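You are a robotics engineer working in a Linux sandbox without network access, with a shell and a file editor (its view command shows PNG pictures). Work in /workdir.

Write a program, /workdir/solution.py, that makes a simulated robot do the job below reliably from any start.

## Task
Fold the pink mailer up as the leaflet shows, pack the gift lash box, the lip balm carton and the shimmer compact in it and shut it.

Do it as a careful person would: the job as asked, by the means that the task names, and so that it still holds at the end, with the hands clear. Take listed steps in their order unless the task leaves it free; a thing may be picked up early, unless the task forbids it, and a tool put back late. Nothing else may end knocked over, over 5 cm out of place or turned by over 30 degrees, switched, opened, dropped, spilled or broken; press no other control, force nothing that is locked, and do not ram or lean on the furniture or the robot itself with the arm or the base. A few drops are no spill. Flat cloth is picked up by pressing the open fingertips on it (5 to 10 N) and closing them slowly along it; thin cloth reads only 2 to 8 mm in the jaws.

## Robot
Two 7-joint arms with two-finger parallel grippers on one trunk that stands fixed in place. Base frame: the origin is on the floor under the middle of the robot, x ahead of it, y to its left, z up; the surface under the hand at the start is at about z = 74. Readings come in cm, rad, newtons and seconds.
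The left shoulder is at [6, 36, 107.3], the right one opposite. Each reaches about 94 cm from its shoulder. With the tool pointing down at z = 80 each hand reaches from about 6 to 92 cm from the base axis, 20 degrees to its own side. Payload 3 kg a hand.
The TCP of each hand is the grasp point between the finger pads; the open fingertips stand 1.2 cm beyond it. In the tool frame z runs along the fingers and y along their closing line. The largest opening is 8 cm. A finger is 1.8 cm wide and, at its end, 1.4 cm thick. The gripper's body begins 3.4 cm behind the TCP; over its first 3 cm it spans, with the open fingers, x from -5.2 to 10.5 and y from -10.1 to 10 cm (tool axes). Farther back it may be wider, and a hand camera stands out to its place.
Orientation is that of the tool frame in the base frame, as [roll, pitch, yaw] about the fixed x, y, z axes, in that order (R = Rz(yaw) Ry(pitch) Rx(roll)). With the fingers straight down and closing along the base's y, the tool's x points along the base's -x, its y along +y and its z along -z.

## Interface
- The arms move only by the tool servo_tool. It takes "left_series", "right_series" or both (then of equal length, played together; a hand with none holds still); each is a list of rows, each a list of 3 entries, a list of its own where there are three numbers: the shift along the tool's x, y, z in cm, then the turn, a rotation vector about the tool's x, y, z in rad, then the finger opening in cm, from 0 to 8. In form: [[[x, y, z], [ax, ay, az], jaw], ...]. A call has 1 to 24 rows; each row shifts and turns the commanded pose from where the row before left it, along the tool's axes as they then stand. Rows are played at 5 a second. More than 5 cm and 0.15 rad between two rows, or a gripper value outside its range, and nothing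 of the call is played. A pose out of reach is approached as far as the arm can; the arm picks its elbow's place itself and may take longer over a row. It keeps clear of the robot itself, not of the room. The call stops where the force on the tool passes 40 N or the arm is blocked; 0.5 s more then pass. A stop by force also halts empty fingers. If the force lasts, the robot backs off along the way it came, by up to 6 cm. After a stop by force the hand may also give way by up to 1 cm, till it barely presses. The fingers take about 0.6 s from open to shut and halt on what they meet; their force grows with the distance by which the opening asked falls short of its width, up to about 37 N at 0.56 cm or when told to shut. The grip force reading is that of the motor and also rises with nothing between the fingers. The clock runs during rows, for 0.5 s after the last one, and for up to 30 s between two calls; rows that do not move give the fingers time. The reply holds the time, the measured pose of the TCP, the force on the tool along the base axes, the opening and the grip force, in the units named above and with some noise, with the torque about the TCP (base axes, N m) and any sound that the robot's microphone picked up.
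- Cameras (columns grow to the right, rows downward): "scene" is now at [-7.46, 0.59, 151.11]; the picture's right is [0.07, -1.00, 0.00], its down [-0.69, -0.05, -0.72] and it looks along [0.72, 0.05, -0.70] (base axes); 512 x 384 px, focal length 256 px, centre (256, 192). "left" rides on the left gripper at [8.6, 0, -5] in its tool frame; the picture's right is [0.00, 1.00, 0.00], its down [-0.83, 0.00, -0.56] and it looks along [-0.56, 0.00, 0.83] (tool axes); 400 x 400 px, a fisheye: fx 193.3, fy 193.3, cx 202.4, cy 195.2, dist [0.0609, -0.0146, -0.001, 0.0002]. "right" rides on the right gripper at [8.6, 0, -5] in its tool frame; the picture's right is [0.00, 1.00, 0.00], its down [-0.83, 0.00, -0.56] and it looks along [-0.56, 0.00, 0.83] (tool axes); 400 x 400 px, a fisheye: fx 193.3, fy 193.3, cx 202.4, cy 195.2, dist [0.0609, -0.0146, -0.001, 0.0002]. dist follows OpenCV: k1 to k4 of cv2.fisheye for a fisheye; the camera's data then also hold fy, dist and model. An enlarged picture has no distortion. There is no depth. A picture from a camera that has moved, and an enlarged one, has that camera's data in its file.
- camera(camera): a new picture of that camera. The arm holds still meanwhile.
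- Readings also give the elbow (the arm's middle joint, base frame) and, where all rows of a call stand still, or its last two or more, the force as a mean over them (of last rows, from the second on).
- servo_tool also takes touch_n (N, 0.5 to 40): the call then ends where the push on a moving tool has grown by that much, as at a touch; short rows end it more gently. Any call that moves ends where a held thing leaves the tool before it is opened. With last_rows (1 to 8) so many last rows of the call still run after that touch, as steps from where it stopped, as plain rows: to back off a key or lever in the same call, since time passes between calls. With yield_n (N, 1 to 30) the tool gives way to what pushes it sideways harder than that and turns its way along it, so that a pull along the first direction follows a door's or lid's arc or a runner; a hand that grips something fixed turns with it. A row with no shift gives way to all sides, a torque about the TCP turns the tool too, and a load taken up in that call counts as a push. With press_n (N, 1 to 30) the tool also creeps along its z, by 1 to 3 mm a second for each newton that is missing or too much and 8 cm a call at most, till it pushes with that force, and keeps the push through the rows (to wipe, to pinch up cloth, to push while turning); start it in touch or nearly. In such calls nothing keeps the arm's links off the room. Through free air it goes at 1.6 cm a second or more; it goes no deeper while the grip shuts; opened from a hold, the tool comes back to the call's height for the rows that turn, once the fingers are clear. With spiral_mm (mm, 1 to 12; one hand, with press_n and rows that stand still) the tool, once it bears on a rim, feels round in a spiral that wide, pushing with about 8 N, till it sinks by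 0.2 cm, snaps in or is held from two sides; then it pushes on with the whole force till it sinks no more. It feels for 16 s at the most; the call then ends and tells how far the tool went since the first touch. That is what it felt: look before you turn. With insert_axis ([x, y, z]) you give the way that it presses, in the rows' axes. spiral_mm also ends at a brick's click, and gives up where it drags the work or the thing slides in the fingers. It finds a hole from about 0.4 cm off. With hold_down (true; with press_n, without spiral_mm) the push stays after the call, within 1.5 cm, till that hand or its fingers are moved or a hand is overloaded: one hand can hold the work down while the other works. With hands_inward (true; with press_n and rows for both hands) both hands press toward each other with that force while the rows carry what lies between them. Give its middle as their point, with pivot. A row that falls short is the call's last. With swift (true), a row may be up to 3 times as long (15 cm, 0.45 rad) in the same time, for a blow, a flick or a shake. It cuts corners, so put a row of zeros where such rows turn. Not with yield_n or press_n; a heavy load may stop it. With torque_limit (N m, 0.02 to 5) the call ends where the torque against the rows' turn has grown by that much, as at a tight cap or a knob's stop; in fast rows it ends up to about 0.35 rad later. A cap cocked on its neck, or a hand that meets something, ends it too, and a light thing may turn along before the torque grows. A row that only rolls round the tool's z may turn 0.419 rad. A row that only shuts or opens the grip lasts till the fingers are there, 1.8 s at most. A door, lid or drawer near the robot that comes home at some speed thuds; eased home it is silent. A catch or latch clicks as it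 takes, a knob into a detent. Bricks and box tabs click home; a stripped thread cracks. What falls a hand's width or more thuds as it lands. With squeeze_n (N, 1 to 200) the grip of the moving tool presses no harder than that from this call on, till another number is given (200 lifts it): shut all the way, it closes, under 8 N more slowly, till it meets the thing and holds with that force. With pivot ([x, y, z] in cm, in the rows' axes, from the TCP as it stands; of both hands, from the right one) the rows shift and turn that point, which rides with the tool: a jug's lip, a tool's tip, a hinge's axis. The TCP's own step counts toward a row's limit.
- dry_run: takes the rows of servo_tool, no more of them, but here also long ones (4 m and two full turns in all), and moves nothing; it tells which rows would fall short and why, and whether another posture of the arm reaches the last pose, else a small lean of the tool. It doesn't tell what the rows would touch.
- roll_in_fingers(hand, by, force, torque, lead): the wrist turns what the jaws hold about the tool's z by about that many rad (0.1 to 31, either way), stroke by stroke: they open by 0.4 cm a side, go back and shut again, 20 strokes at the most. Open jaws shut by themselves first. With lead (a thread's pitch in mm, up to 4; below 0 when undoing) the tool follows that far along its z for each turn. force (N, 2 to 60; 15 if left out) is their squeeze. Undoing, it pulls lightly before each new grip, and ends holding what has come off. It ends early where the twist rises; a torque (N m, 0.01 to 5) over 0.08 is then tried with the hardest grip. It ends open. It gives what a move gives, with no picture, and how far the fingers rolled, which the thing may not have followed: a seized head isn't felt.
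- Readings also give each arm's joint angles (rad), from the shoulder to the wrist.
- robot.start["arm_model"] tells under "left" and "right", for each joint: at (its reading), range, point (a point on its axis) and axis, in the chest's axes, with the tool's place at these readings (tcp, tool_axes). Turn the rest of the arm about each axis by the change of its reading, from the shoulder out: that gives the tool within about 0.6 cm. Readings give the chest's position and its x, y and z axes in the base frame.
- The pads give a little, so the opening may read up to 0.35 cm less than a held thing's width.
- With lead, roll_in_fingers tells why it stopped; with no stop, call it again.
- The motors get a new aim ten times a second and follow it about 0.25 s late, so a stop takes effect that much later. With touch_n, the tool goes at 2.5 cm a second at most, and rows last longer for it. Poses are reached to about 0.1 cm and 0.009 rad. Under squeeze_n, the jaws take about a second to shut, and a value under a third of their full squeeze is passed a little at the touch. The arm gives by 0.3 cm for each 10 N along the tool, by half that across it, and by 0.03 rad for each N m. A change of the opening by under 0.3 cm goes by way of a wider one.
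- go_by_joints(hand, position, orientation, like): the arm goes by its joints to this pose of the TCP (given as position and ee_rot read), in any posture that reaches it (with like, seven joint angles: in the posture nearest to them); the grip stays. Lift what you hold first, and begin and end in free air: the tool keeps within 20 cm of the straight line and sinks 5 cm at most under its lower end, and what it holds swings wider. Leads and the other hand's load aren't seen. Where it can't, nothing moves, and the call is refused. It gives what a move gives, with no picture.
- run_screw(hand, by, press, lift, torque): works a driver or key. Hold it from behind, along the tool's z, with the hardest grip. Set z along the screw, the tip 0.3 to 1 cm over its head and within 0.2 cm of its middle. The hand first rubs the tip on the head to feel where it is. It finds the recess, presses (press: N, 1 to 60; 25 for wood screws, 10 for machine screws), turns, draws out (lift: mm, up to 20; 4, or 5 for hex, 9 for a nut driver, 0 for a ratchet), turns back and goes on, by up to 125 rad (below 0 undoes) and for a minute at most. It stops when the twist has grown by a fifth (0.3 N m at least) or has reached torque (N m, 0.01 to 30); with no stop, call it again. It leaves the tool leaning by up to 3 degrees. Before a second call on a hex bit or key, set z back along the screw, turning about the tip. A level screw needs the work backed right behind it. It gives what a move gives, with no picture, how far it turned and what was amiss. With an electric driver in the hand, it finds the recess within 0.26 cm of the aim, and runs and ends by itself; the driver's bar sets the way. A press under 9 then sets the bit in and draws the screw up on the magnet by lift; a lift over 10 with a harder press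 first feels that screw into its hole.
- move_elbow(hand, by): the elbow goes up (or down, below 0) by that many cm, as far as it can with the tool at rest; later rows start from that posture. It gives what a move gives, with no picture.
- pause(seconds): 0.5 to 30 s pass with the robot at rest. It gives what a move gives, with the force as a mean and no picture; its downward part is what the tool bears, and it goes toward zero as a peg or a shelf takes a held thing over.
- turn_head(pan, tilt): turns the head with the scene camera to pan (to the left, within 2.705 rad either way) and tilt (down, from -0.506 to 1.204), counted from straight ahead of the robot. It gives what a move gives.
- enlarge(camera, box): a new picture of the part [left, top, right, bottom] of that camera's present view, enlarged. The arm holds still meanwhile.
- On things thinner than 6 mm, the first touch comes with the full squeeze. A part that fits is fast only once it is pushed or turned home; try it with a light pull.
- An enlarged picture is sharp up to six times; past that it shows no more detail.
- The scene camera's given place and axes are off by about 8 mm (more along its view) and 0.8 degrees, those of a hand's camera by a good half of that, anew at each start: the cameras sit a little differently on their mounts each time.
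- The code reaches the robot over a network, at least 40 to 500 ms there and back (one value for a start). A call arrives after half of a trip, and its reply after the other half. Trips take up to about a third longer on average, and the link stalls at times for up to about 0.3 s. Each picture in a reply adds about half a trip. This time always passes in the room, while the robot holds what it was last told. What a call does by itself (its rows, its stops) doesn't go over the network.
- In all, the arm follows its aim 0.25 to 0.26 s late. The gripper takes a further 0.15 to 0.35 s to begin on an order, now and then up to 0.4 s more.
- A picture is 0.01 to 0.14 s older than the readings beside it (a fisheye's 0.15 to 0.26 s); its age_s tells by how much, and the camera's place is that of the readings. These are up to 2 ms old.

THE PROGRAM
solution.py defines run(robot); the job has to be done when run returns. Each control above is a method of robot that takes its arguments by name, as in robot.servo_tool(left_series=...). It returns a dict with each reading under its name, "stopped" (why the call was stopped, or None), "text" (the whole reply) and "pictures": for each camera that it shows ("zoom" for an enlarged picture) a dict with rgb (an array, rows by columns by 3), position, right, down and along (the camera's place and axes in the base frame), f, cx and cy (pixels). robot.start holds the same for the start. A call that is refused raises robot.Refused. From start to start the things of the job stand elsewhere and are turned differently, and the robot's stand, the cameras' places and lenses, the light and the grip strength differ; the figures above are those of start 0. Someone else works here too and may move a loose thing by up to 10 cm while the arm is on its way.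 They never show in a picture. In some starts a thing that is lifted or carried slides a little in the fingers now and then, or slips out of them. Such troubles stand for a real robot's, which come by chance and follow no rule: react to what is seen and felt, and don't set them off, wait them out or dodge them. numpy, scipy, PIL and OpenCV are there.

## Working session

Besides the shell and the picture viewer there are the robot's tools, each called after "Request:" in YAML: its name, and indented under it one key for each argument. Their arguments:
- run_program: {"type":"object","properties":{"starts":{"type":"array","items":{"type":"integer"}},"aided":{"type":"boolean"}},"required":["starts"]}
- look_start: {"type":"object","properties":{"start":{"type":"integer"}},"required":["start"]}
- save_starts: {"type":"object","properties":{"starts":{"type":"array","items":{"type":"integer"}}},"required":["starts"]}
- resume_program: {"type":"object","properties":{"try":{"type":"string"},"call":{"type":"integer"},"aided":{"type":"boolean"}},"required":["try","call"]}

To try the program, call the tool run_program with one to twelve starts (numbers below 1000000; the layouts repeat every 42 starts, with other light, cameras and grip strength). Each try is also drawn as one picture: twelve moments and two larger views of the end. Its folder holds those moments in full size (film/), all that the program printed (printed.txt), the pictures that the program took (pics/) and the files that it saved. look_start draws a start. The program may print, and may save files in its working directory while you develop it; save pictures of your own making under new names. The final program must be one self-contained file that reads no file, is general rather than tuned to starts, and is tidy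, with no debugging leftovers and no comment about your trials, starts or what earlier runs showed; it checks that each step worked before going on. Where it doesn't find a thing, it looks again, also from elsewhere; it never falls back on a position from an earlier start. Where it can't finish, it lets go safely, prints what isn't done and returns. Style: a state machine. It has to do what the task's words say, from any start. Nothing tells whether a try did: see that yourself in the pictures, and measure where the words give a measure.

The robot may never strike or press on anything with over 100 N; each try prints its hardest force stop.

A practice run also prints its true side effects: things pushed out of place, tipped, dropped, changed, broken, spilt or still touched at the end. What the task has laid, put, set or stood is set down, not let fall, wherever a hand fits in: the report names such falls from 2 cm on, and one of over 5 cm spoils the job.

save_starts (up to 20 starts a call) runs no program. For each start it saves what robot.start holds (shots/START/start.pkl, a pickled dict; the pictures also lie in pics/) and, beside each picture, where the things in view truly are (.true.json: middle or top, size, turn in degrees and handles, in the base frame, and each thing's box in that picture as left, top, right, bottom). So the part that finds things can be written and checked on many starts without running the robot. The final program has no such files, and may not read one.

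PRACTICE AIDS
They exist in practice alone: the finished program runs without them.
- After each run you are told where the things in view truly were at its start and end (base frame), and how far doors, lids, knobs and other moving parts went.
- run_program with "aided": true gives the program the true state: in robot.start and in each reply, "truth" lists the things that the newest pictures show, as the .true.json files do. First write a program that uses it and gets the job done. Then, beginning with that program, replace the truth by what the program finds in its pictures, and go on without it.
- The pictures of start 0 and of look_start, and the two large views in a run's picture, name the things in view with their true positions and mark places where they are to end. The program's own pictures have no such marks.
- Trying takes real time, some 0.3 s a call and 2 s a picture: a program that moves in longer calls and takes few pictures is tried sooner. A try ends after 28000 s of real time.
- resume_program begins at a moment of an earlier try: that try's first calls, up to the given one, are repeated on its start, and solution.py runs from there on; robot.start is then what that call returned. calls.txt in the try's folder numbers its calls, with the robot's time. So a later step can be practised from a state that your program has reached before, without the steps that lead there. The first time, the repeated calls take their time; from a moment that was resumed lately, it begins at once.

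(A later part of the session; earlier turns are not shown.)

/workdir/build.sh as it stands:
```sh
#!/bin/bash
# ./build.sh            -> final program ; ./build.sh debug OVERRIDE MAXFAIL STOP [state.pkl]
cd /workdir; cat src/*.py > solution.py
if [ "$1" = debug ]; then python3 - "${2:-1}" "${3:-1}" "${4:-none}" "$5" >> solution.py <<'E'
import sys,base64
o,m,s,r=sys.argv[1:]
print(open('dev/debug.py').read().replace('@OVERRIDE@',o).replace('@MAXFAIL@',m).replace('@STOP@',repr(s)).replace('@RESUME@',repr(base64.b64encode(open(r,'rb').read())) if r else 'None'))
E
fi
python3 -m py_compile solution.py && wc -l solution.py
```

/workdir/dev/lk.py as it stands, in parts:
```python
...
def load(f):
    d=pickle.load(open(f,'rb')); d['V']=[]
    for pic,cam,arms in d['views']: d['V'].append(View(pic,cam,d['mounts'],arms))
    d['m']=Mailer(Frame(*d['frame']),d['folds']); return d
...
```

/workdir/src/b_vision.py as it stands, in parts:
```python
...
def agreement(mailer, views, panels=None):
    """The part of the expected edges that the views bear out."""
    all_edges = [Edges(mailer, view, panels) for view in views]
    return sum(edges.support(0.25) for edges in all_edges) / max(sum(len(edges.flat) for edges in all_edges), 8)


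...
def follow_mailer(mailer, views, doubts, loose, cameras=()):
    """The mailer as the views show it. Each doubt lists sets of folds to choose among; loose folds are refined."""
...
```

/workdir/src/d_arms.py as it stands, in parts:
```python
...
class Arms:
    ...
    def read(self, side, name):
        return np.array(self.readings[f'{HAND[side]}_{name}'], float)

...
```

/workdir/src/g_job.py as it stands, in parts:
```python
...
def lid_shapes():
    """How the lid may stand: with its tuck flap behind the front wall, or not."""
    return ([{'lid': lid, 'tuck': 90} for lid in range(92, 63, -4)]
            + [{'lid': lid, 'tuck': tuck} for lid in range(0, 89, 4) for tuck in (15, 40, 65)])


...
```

```bash
cd /workdir; cat > /tmp/b.py <<'E'
exec(open('dev/lk.py').read())
from multiprocessing import Pool
cv2.setNumThreads(1)
def job(f):
    try: d=pickle.load(open(f,'rb'))
    except Exception: return
    if not(d['doubts'] and 'lid' in d['doubts'][0][0] and 'tuck' in d['doubts'][0][0]): return
    d=load(f); out=[]; s=d['m']
    for ch in (lid_shapes(),lid_shapes()[:2]):
        s=follow_mailer(s,d['V'],[ch],d['loose'])
        out.append((round(s.folds['back']+s.folds['lid']-90),round(s.folds['tuck']),round(float(agreement(s,d['V'])),2)))
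        if out[0][0]>83: return
    return f,d['where'],out
fs=[f for r in ('055','056','057','06?','070','073','074') for f in sorted(glob.glob(f'runs/{r}_*/look*.pkl')) if int(f[-6:-4])>18]
with Pool(os.cpu_count()) as p:
    res=[r for r in p.map(job,fs,chunksize=2) if r]
for r in res:
    o,n=r[2]
    if n[2]>o[2]-0.12: print(r[0][5:],*r[1:],'SHUT' if n[2]>o[2] else '')
print(len(res))
E
OMP_NUM_THREADS=1 OPENBLAS_NUM_THREADS=1 timeout 500 python3 /tmp/b.py
```

```text
065_start86/look34.pkl recover [(70, 92, 0.72), (104, 90, 0.74)] SHUT
066_start47/look36.pkl recover [(52, 49, 0.77), (93, 90, 0.67)] 
066_start47/look38.pkl shut [(57, 46, 0.81), (91, 90, 0.7)] 
066_start47/look39.pkl recover [(57, 45, 0.8), (91, 91, 0.7)] 
066_start47/look41.pkl shut [(58, 46, 0.8), (90, 90, 0.7)] 
066_start85/look35.pkl shut [(53, 42, 0.72), (94, 90, 0.65)] 
066_start85/look36.pkl recover [(53, 43, 0.74), (94, 90, 0.66)] 
066_start85/look38.pkl shut [(55, 44, 0.77), (92, 90, 0.67)] 
066_start85/look39.pkl recover [(55, 43, 0.73), (93, 90, 0.66)] 
066_start85/look41.pkl shut [(57, 44, 0.77), (92, 90, 0.66)] 
067_start109/look33.pkl recover [(65, 86, 0.27), (97, 90, 0.35)] SHUT
067_start109/look34.pkl recover [(65, 86, 0.28), (97, 90, 0.34)] SHUT
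069_start171/look34.pkl recover [(55, 48, 0.72), (92, 90, 0.63)] 
069_start171/look36.pkl shut [(55, 33, 0.66), (94, 90, 0.66)] 
069_start171/look37.pkl recover [(54, 36, 0.71), (94, 90, 0.65)] 
069_start171/look39.pkl shut [(57, 38, 0.68), (91, 90, 0.65)] 
069_start171/look40.pkl recover [(57, 39, 0.7), (104, 90, 0.65)] 
069_start171/look42.pkl shut [(57, 39, 0.71), (91, 90, 0.66)] 
069_start89/look39.pkl recover [(65, 103, 0.75), (87, 90, 0.66)] 
070_start127/look32.pkl reopen [(0, 40, 0.64), (89, 90, 0.59)] 
070_start171/look28.pkl shut [(54, 52, 0.75), (90, 89, 0.66)] 
070_start171/look29.pkl recover [(54, 53, 0.76), (91, 90, 0.65)] 
070_start171/look31.pkl reopen [(0, 39, 0.61), (90, 91, 0.56)] 
070_start91/look31.pkl reopen [(-3, 40, 0.59), (87, 93, 0.56)] 
070_start94/look33.pkl shut [(54, 50, 0.75), (91, 90, 0.65)] 
070_start94/look34.pkl recover [(54, 50, 0.74), (91, 90, 0.64)] 
070_start94/look36.pkl reopen [(-1, 42, 0.6), (86, 90, 0.57)] 
074_start66/look26.pkl shut [(74, 89, 0.75), (95, 90, 0.81)] SHUT
074_start66/look29.pkl shut [(75, 90, 0.76), (95, 88, 0.81)] SHUT
074_start66/look30.pkl recover [(74, 89, 0.75), (87, 85, 0.82)] SHUT
074_start66/look32.pkl shut [(75, 89, 0.75), (87, 82, 0.77)] SHUT
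074_start66/look33.pkl recover [(74, 89, 0.76), (87, 85, 0.8)] SHUT
49
```

```bash
cd /workdir; ./build.sh; grep -c -E "pickle|truth|open\(|debug" solution.py; grep -n -E "pickle|truth|open\(|debug" solution.py; cp solution.py dev/final_075.py
```

```text
1915 solution.py
2
1810:    def reopen(self):
1824:            self.reopen()
```

Request:
run_program:
  starts: [421,423,424,425,429,430,431,433,436,437,442,460]

```text
start 421: the program ran to its end; ended at 927 s after 430 calls; force stops 0; side effects: none; picture: runs/075_start421/film.png
truly, at the start (base frame, cm): pink mailer middle [55.9, 10.0, 74.1], turned -86.0 degrees; gift lash box middle [69.8, -24.9, 75.4], turned -7.0 degrees; pink mailer inside top [56.3, 10.0, 74.3], turned -86.0 degrees; lip balm carton middle [61.1, -23.9, 75.4], turned -7.0 degrees; shimmer compact middle [52.4, -22.8, 75.4], turned -97.0 degrees; pink mailer left outer wall middle [54.9, 23.4, 74.1], turned to 0.0 degrees (shut 90.0, open 0.0); pink mailer left wall top middle [54.6, 26.9, 74.1], turned to 0.0 degrees (shut 90.0, open 0.0); pink mailer left inner wall middle [54.4, 30.3, 74.1], turned to 0.0 degrees (shut 90.0, open 0.0); pink mailer left front ear middle [45.6, 22.1, 74.1], turned to -0.0 degrees (shut 90.0, open 0.0); pink mailer left back ear middle [64.3, 23.5, 74.1], turned to 0.0 degrees (shut 90.0, open 0.0); pink mailer front wall middle [46.5, 9.2, 74.1], turned to 0.0 degrees (shut 90.0, open 0.0); pink mailer back wall middle [65.5, 10.7, 74.1], turned to -0.0 degrees (shut 90.0, open 0.0); gift board middle [61.1, -23.9, 74.3], turned -97.0 degrees; pink mailer left lid wing middle [74.1, 23.0, 74.1], turned to 0.0 degrees (shut 90.0, open 0.0); pink mailer lid middle [74.8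, 11.5, 74.1], turned to 0.0 degrees (shut 90.0, open 0.0); pink mailer right outer wall middle [57.0, -3.5, 74.1], turned to 0.0 degrees (shut 90.0, open 0.0)
truly, at the end (base frame, cm): pink mailer middle [51.3, 21.8, 74.1], turned -89.0 degrees; pink mailer left wall top middle [51.1, 31.8, 80.5], turned to 88.1 degrees (shut 90.0, open 0.0); pink mailer left outer wall middle [51.1, 32.2, 77.3], turned to 89.6 degrees (shut 90.0, open 0.0); pink mailer left inner wall middle [51.2, 31.5, 77.4], turned to 91.3 degrees (shut 90.0, open 0.0); pink mailer lid middle [51.3, 21.8, 80.2], turned to 90.9 degrees (shut 90.0, open 0.0); pink mailer front wall middle [44.8, 21.7, 77.3], turned to 87.6 degrees (shut 90.0, open 0.0); pink mailer tuck flap middle [45.2, 21.7, 77.2], turned to 88.7 degrees (shut 90.0, open 0.0); pink mailer back wall middle [57.6, 21.9, 77.3], turned to 91.2 degrees (shut 90.0, open 0.0)
truly, parts that move: pink mailer left outer wall turns from 90 (shut) to 0 (open) degrees: 0 at the start, 0 to 90.4 on the way, 89.6 at the end; pink mailer left wall top turns from 90 (shut) to 0 (open) degrees: 0 at the start, 0 to 98.4 on the way, 88.1 at the end; pink mailer left inner wall turns from 90 (shut) to 0 (open) degrees: 0 at the start, 0 to 110.2 on the way, 91.3 at the end; pink mailer left front ear turns from 90 (shut) to 0 (open) degrees: -0 at the start, -0 to 158.1 on the way, 89.5 at the end; pink mailer left back ear turns from 90 (shut) to 0 (open) degrees: 0 at the start, -47.8 to 145.7 on the way, 89.6 at the end; pink mailer front wall turns from 90 (shut) to 0 (open) degrees: 0 at the start, 0 to 98.1 on the way, 87.6 at the end; pink mailer back wall turns from 90 (shut) to 0 (open) degrees: -0 at the start, -0 to 153.2 on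 the way, 91.2 at the end; pink mailer left lid wing turns from 90 (shut) to 0 (open) degrees: 0 at the start, 0 to 172 on the way, 95.6 at the end
The mailer is packed and shut.

start 423: the program ran to its end; ended at 751 s after 414 calls; force stops 0; side effects: none; picture: runs/075_start423/film.png
truly, at the start (base frame, cm): pink mailer middle [53.2, 16.0, 74.1], turned -73.0 degrees; gift lash box middle [63.6, -16.9, 75.4], turned 71.0 degrees; pink mailer inside top [53.5, 16.1, 74.3], turned -73.0 degrees; lip balm carton middle [60.6, -25.2, 75.4], turned 71.0 degrees; shimmer compact middle [57.7, -33.5, 75.4], turned -19.0 degrees; pink mailer front wall middle [44.0, 13.2, 74.1], turned to 0.0 degrees (shut 90.0, open 0.0); pink mailer right outer wall middle [57.1, 3.1, 74.1], turned to 0.0 degrees (shut 90.0, open 0.0); pink mailer right front ear middle [47.9, 0.9, 74.1], turned to -0.0 degrees (shut 90.0, open 0.0); pink mailer back wall middle [62.3, 18.8, 74.1], turned to -0.0 degrees (shut 90.0, open 0.0); pink mailer right wall top middle [58.1, -0.3, 74.1], turned to 0.0 degrees (shut 90.0, open 0.0); pink mailer right back ear middle [65.9, 6.4, 74.1], turned to 0.0 degrees (shut 90.0, open 0.0); pink mailer left front ear middle [40.4, 25.5, 74.1], turned to -0.0 degrees (shut 90.0, open 0.0); pink mailer left outer wall middle [49.2, 28.9, 74.1], turned to 0.0 degrees (shut 90.0, open 0.0); pink mailer right inner wall middle [59.1, -3.5, 74.1], turned to 0.0 degrees (shut 90.0, open 0.0); pink mailer left wall top middle [48.2, 32.2, 74.1], turned to 0.0 degrees (shut 90.0, open 0.0); pink mailer left back ear middle [58.4, 31.0, 74.1], turned to 0.0 degrees (shut 90.0, open 0.0)
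truly, at the end (base frame, cm): pink mailer middle [52.2, 22.2, 74.1], turned -89.0 degrees; pink mailer left wall top middle [52.1, 32.2, 80.5], turned to 88.3 degrees (shut 90.0, open 0.0); pink mailer left outer wall middle [52.1, 32.5, 77.3], turned to 89.6 degrees (shut 90.0, open 0.0); pink mailer left inner wall middle [52.1, 31.8, 77.4], turned to 91.0 degrees (shut 90.0, open 0.0); pink mailer lid middle [52.3, 22.2, 80.2], turned to 90.9 degrees (shut 90.0, open 0.0); pink mailer front wall middle [45.7, 22.1, 77.3], turned to 86.8 degrees (shut 90.0, open 0.0); pink mailer tuck flap middle [46.1, 22.1, 77.2], turned to 88.6 degrees (shut 90.0, open 0.0); pink mailer back wall middle [58.6, 22.2, 77.3], turned to 91.2 degrees (shut 90.0, open 0.0); gift board middle [60.6, -25.2, 74.3], turned -19.0 degrees
truly, parts that move: pink mailer front wall turns from 90 (shut) to 0 (open) degrees: 0 at the start, 0 to 98.9 on the way, 86.8 at the end; pink mailer right outer wall turns from 90 (shut) to 0 (open) degrees: 0 at the start, -0.6 to 90.4 on the way, 89.6 at the end; pink mailer right front ear turns from 90 (shut) to 0 (open) degrees: -0 at the start, -0 to 159.9 on the way, 89.5 at the end; pink mailer back wall turns from 90 (shut) to 0 (open) degrees: -0 at the start, -0 to 151.9 on the way, 91.2 at the end; pink mailer right wall top turns from 90 (shut) to 0 (open) degrees: 0 at the start, 0 to 88.1 on the way, 83.4 at the end; pink mailer right back ear turns from 90 (shut) to 0 (open) degrees: 0 at the start, -43.1 to 148.4 on the way, 89.6 at the end; pink mailer left front ear turns from 90 (shut) to 0 (open) degrees: -0 at the start, -0 to 157.6 on the way, 89.5 at the end; pink mailer left outer wall turns from 90 (shut) to 0 (open) degrees: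 0 at the start, 0 to 90.4 on the way, 89.6 at the end
The mailer is packed and shut.

start 424: the program ran to its end; ended at 824 s after 423 calls; force stops 0; side effects: none; picture: runs/075_start424/film.png
truly, at the start (base frame, cm): pink mailer middle [48.7, 5.0, 74.1], turned -26.0 degrees; gift lash box middle [51.4, -21.4, 75.4], turned 10.0 degrees; pink mailer inside top [48.9, 5.4, 74.3], turned -26.0 degrees; lip balm carton middle [42.8, -23.0, 75.4], turned 10.0 degrees; shimmer compact middle [34.1, -24.6, 75.4], turned -80.0 degrees; pink mailer back wall middle [52.9, 13.6, 74.1], turned to -0.0 degrees (shut 90.0, open 0.0); pink mailer front wall middle [44.5, -3.5, 74.1], turned to 0.0 degrees (shut 90.0, open 0.0); pink mailer left outer wall middle [36.6, 11.0, 74.1], turned to 0.0 degrees (shut 90.0, open 0.0); pink mailer left back ear middle [41.3, 19.2, 74.1], turned to 0.0 degrees (shut 90.0, open 0.0); pink mailer right outer wall middle [60.8, -1.0, 74.1], turned to 0.0 degrees (shut 90.0, open 0.0); pink mailer left wall top middle [33.5, 12.5, 74.1], turned to 0.0 degrees (shut 90.0, open 0.0); pink mailer left front ear middle [33.0, 2.3, 74.1], turned to -0.0 degrees (shut 90.0, open 0.0); gift board middle [42.8, -23.0, 74.3], turned -80.0 degrees; pink mailer right back ear middle [64.4, 7.7, 74.1], turned to 0.0 degrees (shut 90.0, open 0.0); pink mailer lid middle [57.1, 22.0, 74.1], turned to 0.0 degrees (shut 90.0, open 0.0); pink mailer right front ear middle [56.0, -9.2, 74.1], turned to -0.0 degrees (shut 90.0, open 0.0)
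truly, at the end (base frame, cm): pink mailer middle [52.0, 22.0, 74.1], turned -92.0 degrees; pink mailer left wall top middle [52.3, 32.0, 80.5], turned to 88.9 degrees (shut 90.0, open 0.0); pink mailer left outer wall middle [52.3, 32.3, 77.3], turned to 89.5 degrees (shut 90.0, open 0.0); pink mailer left inner wall middle [52.2, 31.6, 77.4], turned to 90.5 degrees (shut 90.0, open 0.0); pink mailer front wall middle [45.3, 22.2, 77.3], turned to 86.1 degrees (shut 90.0, open 0.0); pink mailer tuck flap middle [46.0, 22.2, 77.2], turned to 85.2 degrees (shut 90.0, open 0.0); pink mailer lid middle [52.3, 22.0, 80.2], turned to 94.0 degrees (shut 90.0, open 0.0); gift board middle [42.8, -23.0, 74.3], turned -80.0 degrees; pink mailer back wall middle [58.5, 21.8, 77.3], turned to 88.1 degrees (shut 90.0, open 0.0)
truly, parts that move: pink mailer back wall turns from 90 (shut) to 0 (open) degrees: -0 at the start, -0 to 152.6 on the way, 88.1 at the end; pink mailer front wall turns from 90 (shut) to 0 (open) degrees: 0 at the start, 0 to 100 on the way, 86.1 at the end; pink mailer left outer wall turns from 90 (shut) to 0 (open) degrees: 0 at the start, 0 to 90.4 on the way, 89.5 at the end; pink mailer left back ear turns from 90 (shut) to 0 (open) degrees: 0 at the start, -45.6 to 146.3 on the way, 89.5 at the end; pink mailer right outer wall turns from 90 (shut) to 0 (open) degrees: 0 at the start, -0.2 to 90.4 on the way, 89.6 at the end; pink mailer left wall top turns from 90 (shut) to 0 (open) degrees: 0 at the start, -0.1 to 98.3 on the way, 88.9 at the end; pink mailer left front ear turns from 90 (shut) to 0 (open) degrees: -0 at the start, -0 to 155.3 on the way, 89.5 at the end; pink mailer right back ear turns from 90 (shut) to 0 (open) degrees: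 0 at the start, -45.6 to 149.9 on the way, 89.5 at the end
The mailer is packed and shut.

start 425: the program ran to its end; ended at 869 s after 421 calls; force stops 0; side effects: none; picture: runs/075_start425/film.png
truly, at the start (base frame, cm): pink mailer middle [44.5, 10.3, 74.1], turned -59.0 degrees; gift lash box middle [41.0, -32.3, 75.4], turned 173.0 degrees; pink mailer inside top [44.8, 10.5, 74.3], turned -59.0 degrees; lip balm carton middle [49.7, -33.3, 75.4], turned 173.0 degrees; shimmer compact middle [58.5, -34.4, 75.4], turned 83.0 degrees; pink mailer right outer wall middle [51.4, -1.3, 74.1], turned to 0.0 degrees (shut 90.0, open 0.0); pink mailer right wall top middle [53.2, -4.3, 74.1], turned to 0.0 degrees (shut 90.0, open 0.0); pink mailer right back ear middle [59.2, 4.1, 74.1], turned to 0.0 degrees (shut 90.0, open 0.0); pink mailer back wall middle [52.7, 15.2, 74.1], turned to -0.0 degrees (shut 90.0, open 0.0); pink mailer right front ear middle [43.0, -5.6, 74.1], turned to -0.0 degrees (shut 90.0, open 0.0); pink mailer front wall middle [36.3, 5.4, 74.1], turned to 0.0 degrees (shut 90.0, open 0.0); gift board middle [49.7, -33.3, 74.3], turned 83.0 degrees; pink mailer right inner wall middle [55.0, -7.2, 74.1], turned to 0.0 degrees (shut 90.0, open 0.0); pink mailer right lid wing middle [66.8, 10.2, 74.1], turned to 0.0 degrees (shut 90.0, open 0.0); pink mailer lid middle [60.7, 20.1, 74.1], turned to 0.0 degrees (shut 90.0, open 0.0); pink mailer left outer wall middle [37.5, 21.9, 74.1], turned to 0.0 degrees (shut 90.0, open 0.0)
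truly, at the end (base frame, cm): pink mailer middle [52.3, 22.2, 74.1], turned -90.0 degrees; pink mailer left wall top middle [52.3, 32.2, 80.5], turned to 89.4 degrees (shut 90.0, open 0.0); pink mailer left outer wall middle [52.2, 32.5, 77.3], turned to 89.5 degrees (shut 90.0, open 0.0); pink mailer left inner wall middle [52.3, 31.8, 77.4], turned to 89.9 degrees (shut 90.0, open 0.0); gift board middle [49.7, -33.3, 74.3], turned 83.0 degrees; pink mailer front wall middle [45.8, 22.1, 77.3], turned to 86.8 degrees (shut 90.0, open 0.0); pink mailer lid middle [52.6, 22.2, 80.2], turned to 93.0 degrees (shut 90.0, open 0.0); pink mailer tuck flap middle [46.3, 22.1, 77.2], turned to 86.3 degrees (shut 90.0, open 0.0); pink mailer back wall middle [58.8, 22.2, 77.3], turned to 89.1 degrees (shut 90.0, open 0.0)
truly, parts that move: pink mailer right outer wall turns from 90 (shut) to 0 (open) degrees: 0 at the start, -0.4 to 90.4 on the way, 89.6 at the end; pink mailer right wall top turns from 90 (shut) to 0 (open) degrees: 0 at the start, -0.1 to 88 on the way, 85.6 at the end; pink mailer right back ear turns from 90 (shut) to 0 (open) degrees: 0 at the start, -44.5 to 146.4 on the way, 89.6 at the end; pink mailer back wall turns from 90 (shut) to 0 (open) degrees: -0 at the start, -0 to 152.2 on the way, 89.1 at the end; pink mailer right front ear turns from 90 (shut) to 0 (open) degrees: -0 at the start, -0 to 156.5 on the way, 89.5 at the end; pink mailer front wall turns from 90 (shut) to 0 (open) degrees: 0 at the start, 0 to 98.6 on the way, 86.8 at the end; pink mailer right inner wall turns from 90 (shut) to 0 (open) degrees: 0 at the start, 0 to 121 on the way, 93.8 at the end; pink mailer right lid wing turns from 90 (shut) to 0 (open) degrees: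 0 at the start, 0 to 172 on the way, 95.8 at the end
The mailer is packed and shut.

start 429: the program ran to its end; ended at 922 s after 446 calls; force stops 0; side effects: none; picture: runs/075_start429/film.png
truly, at the start (base frame, cm): pink mailer middle [59.0, -0.5, 74.1], turned -11.0 degrees; gift lash box middle [42.4, -34.1, 75.4], turned -79.0 degrees; pink mailer inside top [59.1, -0.1, 74.3], turned -11.0 degrees; lip balm carton middle [40.7, -25.5, 75.4], turned -79.0 degrees; shimmer compact middle [39.1, -16.8, 75.4], turned -169.0 degrees; pink mailer left outer wall middle [45.8, 2.2, 74.1], turned to 0.0 degrees (shut 90.0, open 0.0); pink mailer left wall top middle [42.3, 2.8, 74.1], turned to 0.0 degrees (shut 90.0, open 0.0); pink mailer left back ear middle [48.2, 11.3, 74.1], turned to 0.0 degrees (shut 90.0, open 0.0); pink mailer left inner wall middle [39.0, 3.5, 74.1], turned to 0.0 degrees (shut 90.0, open 0.0); pink mailer left front ear middle [44.5, -7.2, 74.1], turned to -0.0 degrees (shut 90.0, open 0.0); pink mailer back wall middle [60.9, 8.9, 74.1], turned to -0.0 degrees (shut 90.0, open 0.0); pink mailer left lid wing middle [51.4, 20.5, 74.1], turned to 0.0 degrees (shut 90.0, open 0.0); pink mailer front wall middle [57.1, -9.8, 74.1], turned to 0.0 degrees (shut 90.0, open 0.0); pink mailer lid middle [62.7, 18.1, 74.1], turned to 0.0 degrees (shut 90.0, open 0.0); gift board middle [40.7, -25.5, 74.3], turned -169.0 degrees; pink mailer right back ear middle [73.5, 6.2, 74.1], turned to 0.0 degrees (shut 90.0, open 0.0)
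truly, at the end (base frame, cm): pink mailer middle [52.2, 21.7, 74.1], turned -90.0 degrees; pink mailer left wall top middle [52.3, 31.7, 80.5], turned to 88.8 degrees (shut 90.0, open 0.0); pink mailer left front ear middle [48.6, 31.7, 77.4], turned to 89.5 degrees (shut 90.0, open 0.0); pink mailer left outer wall middle [52.3, 32.0, 77.3], turned to 89.6 degrees (shut 90.0, open 0.0); pink mailer left inner wall middle [52.3, 31.3, 77.4], turned to 90.6 degrees (shut 90.0, open 0.0); gift board middle [40.7, -25.5, 74.3], turned -169.0 degrees; pink mailer front wall middle [45.6, 21.7, 77.3], turned to 86.1 degrees (shut 90.0, open 0.0); pink mailer lid middle [52.3, 21.7, 80.2], turned to 90.9 degrees (shut 90.0, open 0.0); pink mailer tuck flap middle [46.1, 21.7, 77.2], turned to 88.6 degrees (shut 90.0, open 0.0); pink mailer back wall middle [58.6, 21.6, 77.3], turned to 91.2 degrees (shut 90.0, open 0.0)
truly, parts that move: pink mailer left outer wall turns from 90 (shut) to 0 (open) degrees: 0 at the start, 0 to 90.5 on the way, 89.6 at the end; pink mailer left wall top turns from 90 (shut) to 0 (open) degrees: 0 at the start, 0 to 98.1 on the way, 88.8 at the end; pink mailer left back ear turns from 90 (shut) to 0 (open) degrees: 0 at the start, -45.9 to 146.3 on the way, 89.6 at the end; pink mailer left inner wall turns from 90 (shut) to 0 (open) degrees: 0 at the start, 0 to 109.2 on the way, 90.6 at the end; pink mailer left front ear turns from 90 (shut) to 0 (open) degrees: -0 at the start, -0 to 159.1 on the way, 89.5 at the end; pink mailer back wall turns from 90 (shut) to 0 (open) degrees: -0 at the start, -0.1 to 152.6 on the way, 91.2 at the end; pink mailer left lid wing turns from 90 (shut) to 0 (open) degrees: 0 at the start, 0 to 172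 on the way, 95.1 at the end; pink mailer front wall turns from 90 (shut) to 0 (open) degrees: 0 at the start, 0 to 99.5 on the way, 86.1 at the end
The mailer is packed and shut.

start 430: the program ran to its end; ended at 1049 s after 460 calls; force stops 0; side effects: none; picture: runs/075_start430/film.png
truly, at the start (base frame, cm): pink mailer middle [54.3, 11.5, 74.1], turned -85.0 degrees; gift lash box middle [49.9, -27.2, 75.4], turned 165.0 degrees; pink mailer inside top [54.7, 11.5, 74.3], turned -85.0 degrees; lip balm carton middle [58.3, -29.5, 75.4], turned 165.0 degrees; shimmer compact middle [66.8, -31.9, 75.4], turned 75.0 degrees; pink mailer front wall middle [44.8, 10.7, 74.1], turned to 0.0 degrees (shut 90.0, open 0.0); pink mailer right front ear middle [46.0, -2.1, 74.1], turned to -0.0 degrees (shut 90.0, open 0.0); pink mailer right outer wall middle [55.5, -2.0, 74.1], turned to 0.0 degrees (shut 90.0, open 0.0); gift board middle [58.3, -29.5, 74.3], turned 75.0 degrees; pink mailer right wall top middle [55.8, -5.5, 74.1], turned to 0.0 degrees (shut 90.0, open 0.0); pink mailer left front ear middle [43.9, 23.5, 74.1], turned to -0.0 degrees (shut 90.0, open 0.0); pink mailer back wall middle [63.9, 12.3, 74.1], turned to -0.0 degrees (shut 90.0, open 0.0); pink mailer left outer wall middle [53.2, 24.9, 74.1], turned to 0.0 degrees (shut 90.0, open 0.0); pink mailer right inner wall middle [56.0, -8.9, 74.1], turned to 0.0 degrees (shut 90.0, open 0.0); pink mailer right back ear middle [64.8, -0.5, 74.1], turned to 0.0 degrees (shut 90.0, open 0.0); pink mailer left wall top middle [52.9, 28.4, 74.1], turned to 0.0 degrees (shut 90.0, open 0.0)
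truly, at the end (base frame, cm): pink mailer middle [52.7, 22.0, 74.1], turned -90.0 degrees; pink mailer left wall top middle [52.7, 32.0, 80.5], turned to 88.7 degrees (shut 90.0, open 0.0); pink mailer left outer wall middle [52.7, 32.3, 77.3], turned to 89.6 degrees (shut 90.0, open 0.0); pink mailer left inner wall middle [52.7, 31.6, 77.4], turned to 90.6 degrees (shut 90.0, open 0.0); pink mailer front wall middle [46.2, 22.0, 77.3], turned to 88.1 degrees (shut 90.0, open 0.0); pink mailer lid middle [52.8, 22.0, 80.2], turned to 91.6 degrees (shut 90.0, open 0.0); pink mailer tuck flap middle [46.6, 22.0, 77.2], turned to 87.9 degrees (shut 90.0, open 0.0); gift board middle [58.3, -29.5, 74.3], turned 75.0 degrees; pink mailer back wall middle [59.1, 22.0, 77.3], turned to 90.5 degrees (shut 90.0, open 0.0)
truly, parts that move: pink mailer front wall turns from 90 (shut) to 0 (open) degrees: 0 at the start, 0 to 98.6 on the way, 88.1 at the end; pink mailer right front ear turns from 90 (shut) to 0 (open) degrees: -0 at the start, -0 to 156 on the way, 89.6 at the end; pink mailer right outer wall turns from 90 (shut) to 0 (open) degrees: 0 at the start, -0.3 to 90.4 on the way, 89.6 at the end; pink mailer right wall top turns from 90 (shut) to 0 (open) degrees: 0 at the start, -0.2 to 88.5 on the way, 85.7 at the end; pink mailer left front ear turns from 90 (shut) to 0 (open) degrees: -0 at the start, -0 to 157.9 on the way, 89.5 at the end; pink mailer back wall turns from 90 (shut) to 0 (open) degrees: -0 at the start, -0 to 151.5 on the way, 90.5 at the end; pink mailer left outer wall turns from 90 (shut) to 0 (open) degrees: 0 at the start, 0 to 90.5 on the way, 89.6 at the end; pink mailer right inner wall turns from 90 (shut) to 0 (open) degrees: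 0 at the start, 0 to 121.3 on the way, 93.6 at the end
Could not pack the shimmer compact: the shimmer compact is not in the fingers.
The mailer is packed and shut.

start 431: the program ran to its end; ended at 1015 s after 462 calls; force stops 1, the hardest at 40 N; side effects: none; picture: runs/075_start431/film.png
truly, at the start (base frame, cm): pink mailer middle [63.9, 20.6, 74.1], turned -61.0 degrees; gift lash box middle [67.1, -22.9, 75.4], turned -180.0 degrees; pink mailer inside top [64.2, 20.8, 74.3], turned -61.0 degrees; lip balm carton middle [75.9, -22.8, 75.4], turned -180.0 degrees; shimmer compact middle [84.7, -22.8, 75.4], turned 90.0 degrees; pink mailer left outer wall middle [57.4, 32.5, 74.1], turned to 0.0 degrees (shut 90.0, open 0.0); pink mailer left front ear middle [49.4, 27.4, 74.1], turned to -0.0 degrees (shut 90.0, open 0.0); pink mailer left wall top middle [55.7, 35.5, 74.1], turned to 0.0 degrees (shut 90.0, open 0.0); pink mailer front wall middle [55.5, 16.1, 74.1], turned to 0.0 degrees (shut 90.0, open 0.0); pink mailer left inner wall middle [54.1, 38.5, 74.1], turned to 0.0 degrees (shut 90.0, open 0.0); pink mailer left back ear middle [66.0, 36.4, 74.1], turned to 0.0 degrees (shut 90.0, open 0.0); pink mailer back wall middle [72.3, 25.2, 74.1], turned to -0.0 degrees (shut 90.0, open 0.0); gift board middle [75.9, -22.8, 74.3], turned 90.0 degrees; pink mailer left lid wing middle [75.1, 39.9, 74.1], turned to 0.0 degrees (shut 90.0, open 0.0); pink mailer right front ear middle [61.7, 4.8, 74.1], turned to -0.0 degrees (shut 90.0, open 0.0); pink mailer right outer wall middle [70.3, 8.7, 74.1], turned to 0.0 degrees (shut 90.0, open 0.0)
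truly, at the end (base frame, cm): pink mailer middle [52.7, 21.8, 74.1], turned -90.0 degrees; pink mailer left wall top middle [52.8, 31.8, 80.4], turned to 90.5 degrees (shut 90.0, open 0.0); pink mailer left outer wall middle [52.8, 32.1, 77.3], turned to 89.6 degrees (shut 90.0, open 0.0); pink mailer left inner wall middle [52.8, 31.4, 77.3], turned to 88.9 degrees (shut 90.0, open 0.0); pink mailer front wall middle [46.1, 21.8, 77.3], turned to 86.3 degrees (shut 90.0, open 0.0); pink mailer lid middle [52.9, 21.8, 80.2], turned to 92.1 degrees (shut 90.0, open 0.0); pink mailer tuck flap middle [46.7, 21.8, 77.2], turned to 87.3 degrees (shut 90.0, open 0.0); pink mailer back wall middle [59.1, 21.8, 77.3], turned to 90.0 degrees (shut 90.0, open 0.0)
truly, parts that move: pink mailer left outer wall turns from 90 (shut) to 0 (open) degrees: 0 at the start, 0 to 90.4 on the way, 89.6 at the end; pink mailer left front ear turns from 90 (shut) to 0 (open) degrees: -0 at the start, -0 to 156.8 on the way, 89.5 at the end; pink mailer left wall top turns from 90 (shut) to 0 (open) degrees: 0 at the start, -0.1 to 97.7 on the way, 90.5 at the end; pink mailer front wall turns from 90 (shut) to 0 (open) degrees: 0 at the start, 0 to 98.5 on the way, 86.3 at the end; pink mailer left inner wall turns from 90 (shut) to 0 (open) degrees: 0 at the start, 0 to 110 on the way, 88.9 at the end; pink mailer left back ear turns from 90 (shut) to 0 (open) degrees: 0 at the start, -39.5 to 147.4 on the way, 89.6 at the end; pink mailer back wall turns from 90 (shut) to 0 (open) degrees: -0 at the start, -0 to 151 on the way, 90 at the end; pink mailer left lid wing turns from 90 (shut) to 0 (open) degrees: 0 at the start, 0 to 172 on the way, 96.1 at the end
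Could not roll in the left side: stopped in row 3 (left hand): the force on the tool passed its limit at 40 N (the readings are from after the stop); the commanded pose is now the measured one.
The mailer is packed and shut.

start 433: the program ran to its end; ended at 821 s after 450 calls; force stops 0; side effects: none; picture: runs/075_start433/film.png
truly, at the start (base frame, cm): pink mailer middle [53.1, 19.6, 74.1], turned 20.0 degrees; gift lash box middle [46.9, -10.9, 75.4], turned -165.0 degrees; pink mailer inside top [53.0, 19.9, 74.3], turned 20.0 degrees; lip balm carton middle [55.4, -8.5, 75.4], turned -165.0 degrees; shimmer compact middle [63.9, -6.2, 75.4], turned 105.0 degrees; gift board middle [55.4, -8.5, 74.3], turned 105.0 degrees; pink mailer back wall middle [49.8, 28.6, 74.1], turned to -0.0 degrees (shut 90.0, open 0.0); pink mailer left outer wall middle [40.4, 15.0, 74.1], turned to 0.0 degrees (shut 90.0, open 0.0); pink mailer left back ear middle [37.8, 24.0, 74.1], turned to 0.0 degrees (shut 90.0, open 0.0); pink mailer front wall middle [56.4, 10.6, 74.1], turned to 0.0 degrees (shut 90.0, open 0.0); pink mailer left wall top middle [37.1, 13.8, 74.1], turned to 0.0 degrees (shut 90.0, open 0.0); pink mailer left front ear middle [44.2, 6.3, 74.1], turned to -0.0 degrees (shut 90.0, open 0.0); pink mailer lid middle [46.6, 37.4, 74.1], turned to 0.0 degrees (shut 90.0, open 0.0); pink mailer right outer wall middle [65.8, 24.2, 74.1], turned to 0.0 degrees (shut 90.0, open 0.0); pink mailer right back ear middle [62.0, 32.8, 74.1], turned to 0.0 degrees (shut 90.0, open 0.0); pink mailer left inner wall middle [33.9, 12.6, 74.1], turned to 0.0 degrees (shut 90.0, open 0.0)
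truly, at the end (base frame, cm): pink mailer middle [52.4, 20.9, 74.1], turned -90.0 degrees; pink mailer left wall top middle [52.4, 30.9, 80.5], turned to 89.3 degrees (shut 90.0, open 0.0); pink mailer left outer wall middle [52.4, 31.3, 77.3], turned to 89.6 degrees (shut 90.0, open 0.0); pink mailer left inner wall middle [52.4, 30.6, 77.4], turned to 90.1 degrees (shut 90.0, open 0.0); pink mailer front wall middle [45.8, 20.9, 77.3], turned to 86.6 degrees (shut 90.0, open 0.0); pink mailer lid middle [52.5, 20.9, 80.2], turned to 91.6 degrees (shut 90.0, open 0.0); pink mailer tuck flap middle [46.3, 20.9, 77.2], turned to 87.8 degrees (shut 90.0, open 0.0); pink mailer back wall middle [58.8, 20.9, 77.3], turned to 90.5 degrees (shut 90.0, open 0.0)
truly, parts that move: pink mailer back wall turns from 90 (shut) to 0 (open) degrees: -0 at the start, -0 to 153.3 on the way, 90.5 at the end; pink mailer left outer wall turns from 90 (shut) to 0 (open) degrees: 0 at the start, 0 to 90.4 on the way, 89.6 at the end; pink mailer left back ear turns from 90 (shut) to 0 (open) degrees: 0 at the start, -48.2 to 147.5 on the way, 89.6 at the end; pink mailer front wall turns from 90 (shut) to 0 (open) degrees: 0 at the start, 0 to 99.9 on the way, 86.6 at the end; pink mailer left wall top turns from 90 (shut) to 0 (open) degrees: 0 at the start, 0 to 96.4 on the way, 89.3 at the end; pink mailer left front ear turns from 90 (shut) to 0 (open) degrees: -0 at the start, -0 to 158.3 on the way, 89.5 at the end; pink mailer lid turns from 90 (shut) to 0 (open) degrees: 0 at the start, -3.1 to 92.8 on the way, 91.6 at the end; pink mailer right outer wall turns from 90 (shut) to 0 (open) degrees: 0 at the start, -0.4 to 90.4 on the way, 89.6 at the end
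The mailer is packed and shut.

start 436: the program ran to its end; ended at 809 s after 446 calls; force stops 0; side effects: none; picture: runs/075_start436/film.png
truly, at the start (base frame, cm): pink mailer middle [40.1, 17.3, 74.1], turned -67.0 degrees; gift lash box middle [50.5, -17.9, 75.4], turned 64.0 degrees; pink mailer inside top [40.4, 17.4, 74.3], turned -67.0 degrees; lip balm carton middle [46.7, -25.8, 75.4], turned 64.0 degrees; shimmer compact middle [42.9, -33.8, 75.4], turned -26.0 degrees; gift board middle [46.7, -25.8, 74.3], turned -26.0 degrees; pink mailer lid middle [57.5, 24.6, 74.1], turned to 0.0 degrees (shut 90.0, open 0.0); pink mailer right lid wing middle [62.1, 14.0, 74.1], turned to 0.0 degrees (shut 90.0, open 0.0); pink mailer tuck flap middle [65.9, 28.1, 74.1], turned to -0.0 degrees (shut 90.0, open 0.0); pink mailer back wall middle [48.9, 21.0, 74.1], turned to -0.0 degrees (shut 90.0, open 0.0); pink mailer right back ear middle [53.7, 9.1, 74.1], turned to 0.0 degrees (shut 90.0, open 0.0); pink mailer left lid wing middle [53.2, 35.3, 74.1], turned to 0.0 degrees (shut 90.0, open 0.0); mailer leaflet middle [86.7, 12.1, 87.3], turned -85.0 degrees; pink mailer right inner wall middle [47.9, -1.5, 74.1], turned to 0.0 degrees (shut 90.0, open 0.0); pink mailer left back ear middle [43.8, 32.8, 74.1], turned to 0.0 degrees (shut 90.0, open 0.0); pink mailer right outer wall middle [45.3, 4.8, 74.1], turned to 0.0 degrees (shut 90.0, open 0.0)
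truly, at the end (base frame, cm): pink mailer middle [52.5, 14.7, 74.1], turned -90.0 degrees; pink mailer left wall top middle [52.5, 24.7, 80.5], turned to 88.3 degrees (shut 90.0, open 0.0); gift board middle [46.7, -25.8, 74.3], turned -26.0 degrees; pink mailer left outer wall middle [52.5, 25.1, 77.3], turned to 89.6 degrees (shut 90.0, open 0.0); pink mailer left inner wall middle [52.5, 24.4, 77.4], turned to 91.1 degrees (shut 90.0, open 0.0)
truly, parts that move: pink mailer lid turns from 90 (shut) to 0 (open) degrees: 0 at the start, -0.7 to 90.9 on the way, 90.9 at the end; pink mailer right lid wing turns from 90 (shut) to 0 (open) degrees: 0 at the start, 0 to 172 on the way, 92 at the end; pink mailer tuck flap turns from 90 (shut) to 0 (open) degrees: -0 at the start, -1.4 to 118.6 on the way, 88.7 at the end; pink mailer back wall turns from 90 (shut) to 0 (open) degrees: -0 at the start, -0 to 151.7 on the way, 91.2 at the end; pink mailer right back ear turns from 90 (shut) to 0 (open) degrees: 0 at the start, -42.3 to 148.9 on the way, 89.6 at the end; pink mailer left lid wing turns from 90 (shut) to 0 (open) degrees: 0 at the start, 0 to 172 on the way, 94.4 at the end; pink mailer right inner wall turns from 90 (shut) to 0 (open) degrees: 0 at the start, 0 to 121.6 on the way, 93.7 at the end; pink mailer left back ear turns from 90 (shut) to 0 (open) degrees: 0 at the start, -42.3 to 147.4 on the way, 89.6 at the end
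The mailer is packed and shut.

start 437: the program ran to its end; ended at 900 s after 484 calls; force stops 0; side effects: none; picture: runs/075_start437/film.png
truly, at the start (base frame, cm): pink mailer middle [40.7, 29.0, 74.1], turned -74.0 degrees; gift lash box middle [48.7, -26.5, 75.4], turned -125.0 degrees; pink mailer inside top [41.1, 29.1, 74.3], turned -74.0 degrees; lip balm carton middle [53.7, -19.3, 75.4], turned -125.0 degrees; shimmer compact middle [58.6, -12.0, 75.4], turned 145.0 degrees; pink mailer lid middle [59.0, 34.2, 74.1], turned to 0.0 degrees (shut 90.0, open 0.0); pink mailer back wall middle [49.9, 31.6, 74.1], turned to -0.0 degrees (shut 90.0, open 0.0); pink mailer right lid wing middle [62.3, 23.1, 74.1], turned to 0.0 degrees (shut 90.0, open 0.0); gift board middle [53.7, -19.3, 74.3], turned 145.0 degrees; pink mailer tuck flap middle [67.6, 36.7, 74.1], turned to -0.0 degrees (shut 90.0, open 0.0); pink mailer right back ear middle [53.3, 19.2, 74.1], turned to 0.0 degrees (shut 90.0, open 0.0); pink mailer left lid wing middle [55.9, 45.3, 74.1], turned to 0.0 degrees (shut 90.0, open 0.0); pink mailer left back ear middle [46.3, 43.9, 74.1], turned to 0.0 degrees (shut 90.0, open 0.0); pink mailer right outer wall middle [44.4, 16.0, 74.1], turned to 0.0 degrees (shut 90.0, open 0.0); pink mailer left outer wall middle [37.0, 41.9, 74.1], turned to 0.0 degrees (shut 90.0, open 0.0); pink mailer right wall top middle [45.4, 12.6, 74.1], turned to 0.0 degrees (shut 90.0, open 0.0)
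truly, at the end (base frame, cm): pink mailer middle [52.5, 16.1, 74.1], turned -90.0 degrees; pink mailer left wall top middle [52.5, 26.2, 80.5], turned to 88.2 degrees (shut 90.0, open 0.0); pink mailer left outer wall middle [52.5, 26.5, 77.3], turned to 89.6 degrees (shut 90.0, open 0.0); pink mailer left inner wall middle [52.5, 25.8, 77.4], turned to 91.1 degrees (shut 90.0, open 0.0); pink mailer front wall middle [46.0, 16.1, 77.3], turned to 86.8 degrees (shut 90.0, open 0.0); pink mailer lid middle [52.6, 16.1, 80.2], turned to 90.9 degrees (shut 90.0, open 0.0); pink mailer tuck flap middle [46.4, 16.1, 77.2], turned to 88.7 degrees (shut 90.0, open 0.0)
truly, parts that move: pink mailer lid turns from 90 (shut) to 0 (open) degrees: 0 at the start, -2.7 to 92 on the way, 90.9 at the end; pink mailer back wall turns from 90 (shut) to 0 (open) degrees: -0 at the start, -0 to 151.7 on the way, 91.2 at the end; pink mailer right lid wing turns from 90 (shut) to 0 (open) degrees: 0 at the start, 0 to 172 on the way, 94.8 at the end; pink mailer tuck flap turns from 90 (shut) to 0 (open) degrees: -0 at the start, -0 to 116.8 on the way, 88.7 at the end; pink mailer right back ear turns from 90 (shut) to 0 (open) degrees: 0 at the start, -42.3 to 149 on the way, 89.6 at the end; pink mailer left lid wing turns from 90 (shut) to 0 (open) degrees: 0 at the start, 0 to 172 on the way, 95.1 at the end; pink mailer left back ear turns from 90 (shut) to 0 (open) degrees: 0 at the start, -42.3 to 145.9 on the way, 89.6 at the end; pink mailer right outer wall turns from 90 (shut) to 0 (open) degrees: 0 at the start, -0.1 to 90.4 on the way, 89.6 at the end
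Could not pack the shimmer compact: the shimmer compact is not in the fingers.
The mailer is packed and shut.

start 442: the program ran to its end; ended at 856 s after 430 calls; force stops 0; side effects: none; picture: runs/075_start442/film.png
truly, at the start (base frame, cm): pink mailer middle [58.7, 15.7, 74.1], turned -46.0 degrees; gift lash box middle [83.8, -19.1, 75.4], turned 31.0 degrees; pink mailer inside top [59.0, 16.0, 74.3], turned -46.0 degrees; lip balm carton middle [76.2, -23.6, 75.4], turned 31.0 degrees; shimmer compact middle [68.6, -28.0, 75.4], turned -59.0 degrees; pink mailer front wall middle [51.8, 9.1, 74.1], turned to 0.0 degrees (shut 90.0, open 0.0); pink mailer back wall middle [65.7, 22.3, 74.1], turned to -0.0 degrees (shut 90.0, open 0.0); pink mailer left outer wall middle [49.4, 25.5, 74.1], turned to 0.0 degrees (shut 90.0, open 0.0); pink mailer left front ear middle [43.1, 18.5, 74.1], turned to -0.0 degrees (shut 90.0, open 0.0); pink mailer right outer wall middle [68.0, 5.9, 74.1], turned to 0.0 degrees (shut 90.0, open 0.0); pink mailer left wall top middle [47.0, 28.0, 74.1], turned to 0.0 degrees (shut 90.0, open 0.0); pink mailer left back ear middle [56.7, 31.5, 74.1], turned to 0.0 degrees (shut 90.0, open 0.0); pink mailer right front ear middle [60.8, -0.1, 74.1], turned to -0.0 degrees (shut 90.0, open 0.0); pink mailer right back ear middle [74.4, 12.9, 74.1], turned to 0.0 degrees (shut 90.0, open 0.0); pink mailer right wall top middle [70.4, 3.4, 74.1], turned to 0.0 degrees (shut 90.0, open 0.0); pink mailer left inner wall middle [44.7, 30.5, 74.1], turned to 0.0 degrees (shut 90.0, open 0.0)
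truly, at the end (base frame, cm): pink mailer middle [52.2, 22.0, 74.1], turned -91.0 degrees; pink mailer left wall top middle [52.5, 32.1, 80.5], turned to 88.8 degrees (shut 90.0, open 0.0); pink mailer left front ear middle [48.7, 32.1, 77.4], turned to 89.5 degrees (shut 90.0, open 0.0); pink mailer left outer wall middle [52.5, 32.4, 77.3], turned to 89.5 degrees (shut 90.0, open 0.0); pink mailer left inner wall middle [52.4, 31.7, 77.4], turned to 90.6 degrees (shut 90.0, open 0.0); pink mailer front wall middle [45.6, 22.2, 77.3], turned to 85.8 degrees (shut 90.0, open 0.0); pink mailer tuck flap middle [46.2, 22.2, 77.2], turned to 85.9 degrees (shut 90.0, open 0.0); pink mailer lid middle [52.5, 22.0, 80.2], turned to 93.3 degrees (shut 90.0, open 0.0); pink mailer back wall middle [58.7, 21.9, 77.3], turned to 88.7 degrees (shut 90.0, open 0.0)
truly, parts that move: pink mailer front wall turns from 90 (shut) to 0 (open) degrees: 0 at the start, 0 to 99.9 on the way, 85.8 at the end; pink mailer back wall turns from 90 (shut) to 0 (open) degrees: -0 at the start, -0 to 153.3 on the way, 88.7 at the end; pink mailer left outer wall turns from 90 (shut) to 0 (open) degrees: 0 at the start, -0.7 to 90.5 on the way, 89.5 at the end; pink mailer left front ear turns from 90 (shut) to 0 (open) degrees: -0 at the start, -0 to 156.8 on the way, 89.5 at the end; pink mailer right outer wall turns from 90 (shut) to 0 (open) degrees: 0 at the start, -0.1 to 90.4 on the way, 89.6 at the end; pink mailer left wall top turns from 90 (shut) to 0 (open) degrees: 0 at the start, 0 to 98.4 on the way, 88.8 at the end; pink mailer left back ear turns from 90 (shut) to 0 (open) degrees: 0 at the start, -48.4 to 146.3 on the way, 89.6 at the end; pink mailer right front ear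 turns from 90 (shut) to 0 (open) degrees: -0 at the start, -0.1 to 154.9 on the way, 89.5 at the end
The mailer is packed and shut.

start 460: the program ran to its end; ended at 757 s after 426 calls; force stops 0; side effects: none; picture: runs/075_start460/film.png
truly, at the start (base frame, cm): pink mailer middle [54.8, 6.6, 74.1], turned -158.0 degrees; gift lash box middle [51.1, -29.0, 75.4], turned 83.0 degrees; pink mailer inside top [54.9, 6.3, 74.3], turned -158.0 degrees; lip balm carton middle [50.0, -37.8, 75.4], turned 83.0 degrees; shimmer compact middle [48.9, -46.5, 75.4], turned -7.0 degrees; pink mailer right outer wall middle [42.3, 1.5, 74.1], turned to 0.0 degrees (shut 90.0, open 0.0); gift board middle [50.0, -37.8, 74.3], turned -7.0 degrees; pink mailer right front ear middle [39.3, 10.5, 74.1], turned to -0.0 degrees (shut 90.0, open 0.0); pink mailer front wall middle [51.2, 15.4, 74.1], turned to 0.0 degrees (shut 90.0, open 0.0); pink mailer right wall top middle [39.1, 0.2, 74.1], turned to 0.0 degrees (shut 90.0, open 0.0); pink mailer right back ear middle [46.4, -7.0, 74.1], turned to 0.0 degrees (shut 90.0, open 0.0); pink mailer back wall middle [58.4, -2.2, 74.1], turned to -0.0 degrees (shut 90.0, open 0.0); pink mailer right inner wall middle [35.9, -1.1, 74.1], turned to 0.0 degrees (shut 90.0, open 0.0); pink mailer left outer wall middle [67.3, 11.7, 74.1], turned to 0.0 degrees (shut 90.0, open 0.0); pink mailer right lid wing middle [51.3, -15.4, 74.1], turned to 0.0 degrees (shut 90.0, open 0.0); pink mailer left front ear middle [63.1, 20.2, 74.1], turned to -0.0 degrees (shut 90.0, open 0.0)
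truly, at the end (base frame, cm): pink mailer middle [51.6, 21.9, 74.1], turned -92.0 degrees; pink mailer left wall top middle [52.0, 31.9, 80.5], turned to 89.6 degrees (shut 90.0, open 0.0); pink mailer left front ear middle [48.2, 32.1, 77.4], turned to 89.5 degrees (shut 90.0, open 0.0); gift board middle [50.0, -37.8, 74.3], turned -7.0 degrees; pink mailer left outer wall middle [52.0, 32.3, 77.3], turned to 89.6 degrees (shut 90.0, open 0.0); pink mailer left inner wall middle [52.0, 31.5, 77.4], turned to 89.8 degrees (shut 90.0, open 0.0); pink mailer front wall middle [45.0, 22.2, 77.3], turned to 85.3 degrees (shut 90.0, open 0.0); pink mailer lid middle [51.7, 21.9, 80.2], turned to 91.7 degrees (shut 90.0, open 0.0); pink mailer tuck flap middle [45.5, 22.1, 77.2], turned to 87.7 degrees (shut 90.0, open 0.0); pink mailer back wall middle [58.0, 21.7, 77.3], turned to 90.4 degrees (shut 90.0, open 0.0)
truly, parts that move: pink mailer right outer wall turns from 90 (shut) to 0 (open) degrees: 0 at the start, 0 to 90.4 on the way, 89.6 at the end; pink mailer right front ear turns from 90 (shut) to 0 (open) degrees: -0 at the start, -0 to 156 on the way, 89.5 at the end; pink mailer front wall turns from 90 (shut) to 0 (open) degrees: 0 at the start, 0 to 98.3 on the way, 85.3 at the end; pink mailer right wall top turns from 90 (shut) to 0 (open) degrees: 0 at the start, -0.3 to 87.4 on the way, 85.1 at the end; pink mailer right back ear turns from 90 (shut) to 0 (open) degrees: 0 at the start, -47.7 to 146.4 on the way, 89.6 at the end; pink mailer back wall turns from 90 (shut) to 0 (open) degrees: -0 at the start, -0 to 153.1 on the way, 90.4 at the end; pink mailer right inner wall turns from 90 (shut) to 0 (open) degrees: 0 at the start, 0 to 119.9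 on the way, 94.2 at the end; pink mailer left outer wall turns from 90 (shut) to 0 (open) degrees: 0 at the start, 0 to 90.5 on the way, 89.6 at the end
The mailer is packed and shut.
```

```bash
cd /workdir; ls runs/075_start430/pics | tail -32; cat runs/075_start430/printed.txt | cut -c1-200; cat mont.py; grep -n -i -E "thud|left the tool|slip" runs/075_*/calls.txt | cut -c1-200 | head; sed -n 300,306p runs/075_start430/calls.txt | cut -c1-200
```

```text
418_left.json
418_left.png
437_zoom.json
437_zoom.png
438_right.json
438_right.png
439_left.json
439_left.png
453_zoom.json
453_zoom.png
454_right.json
454_right.png
455_left.json
455_left.png
478_zoom.json
478_zoom.png
479_right.json
479_right.png
480_left.json
480_left.png
485_zoom.json
485_zoom.png
486_right.json
486_right.png
487_left.json
487_left.png
505_zoom.json
505_zoom.png
506_right.json
506_right.png
507_left.json
507_left.png
Could not pack the shimmer compact: the shimmer compact is not in the fingers.
The mailer is packed and shut.
import sys
from PIL import Image, ImageDraw
# usage: mont.py out cols scale files...
out,cols,scale=sys.argv[1],int(sys.argv[2]),float(sys.argv[3])
ims=[Image.open(f).convert('RGB') for f in sys.argv[4:]]
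ims=[i.resize((int(i.width*scale),int(i.height*scale)),Image.LANCZOS) for i in ims]
w=max(i.width for i in ims);h=max(i.height for i in ims)
W=Image.new('RGB',(w*cols,h*((len(ims)+cols-1)//cols)))
for k,i in enumerate(ims):
    ImageDraw.Draw(i).text((3,3),sys.argv[4+k].split('/')[-1],fill=(255,255,0))
    W.paste(i,(w*(k%cols),h*(k//cols)))
W.save(out)
300 702.6 s servo_tool
301 704.2 s servo_tool
302 706.2 s servo_tool
303 706.7 s camera
304 710.0 s servo_tool
305 711.2 s servo_tool
306 714.4 s servo_tool
```

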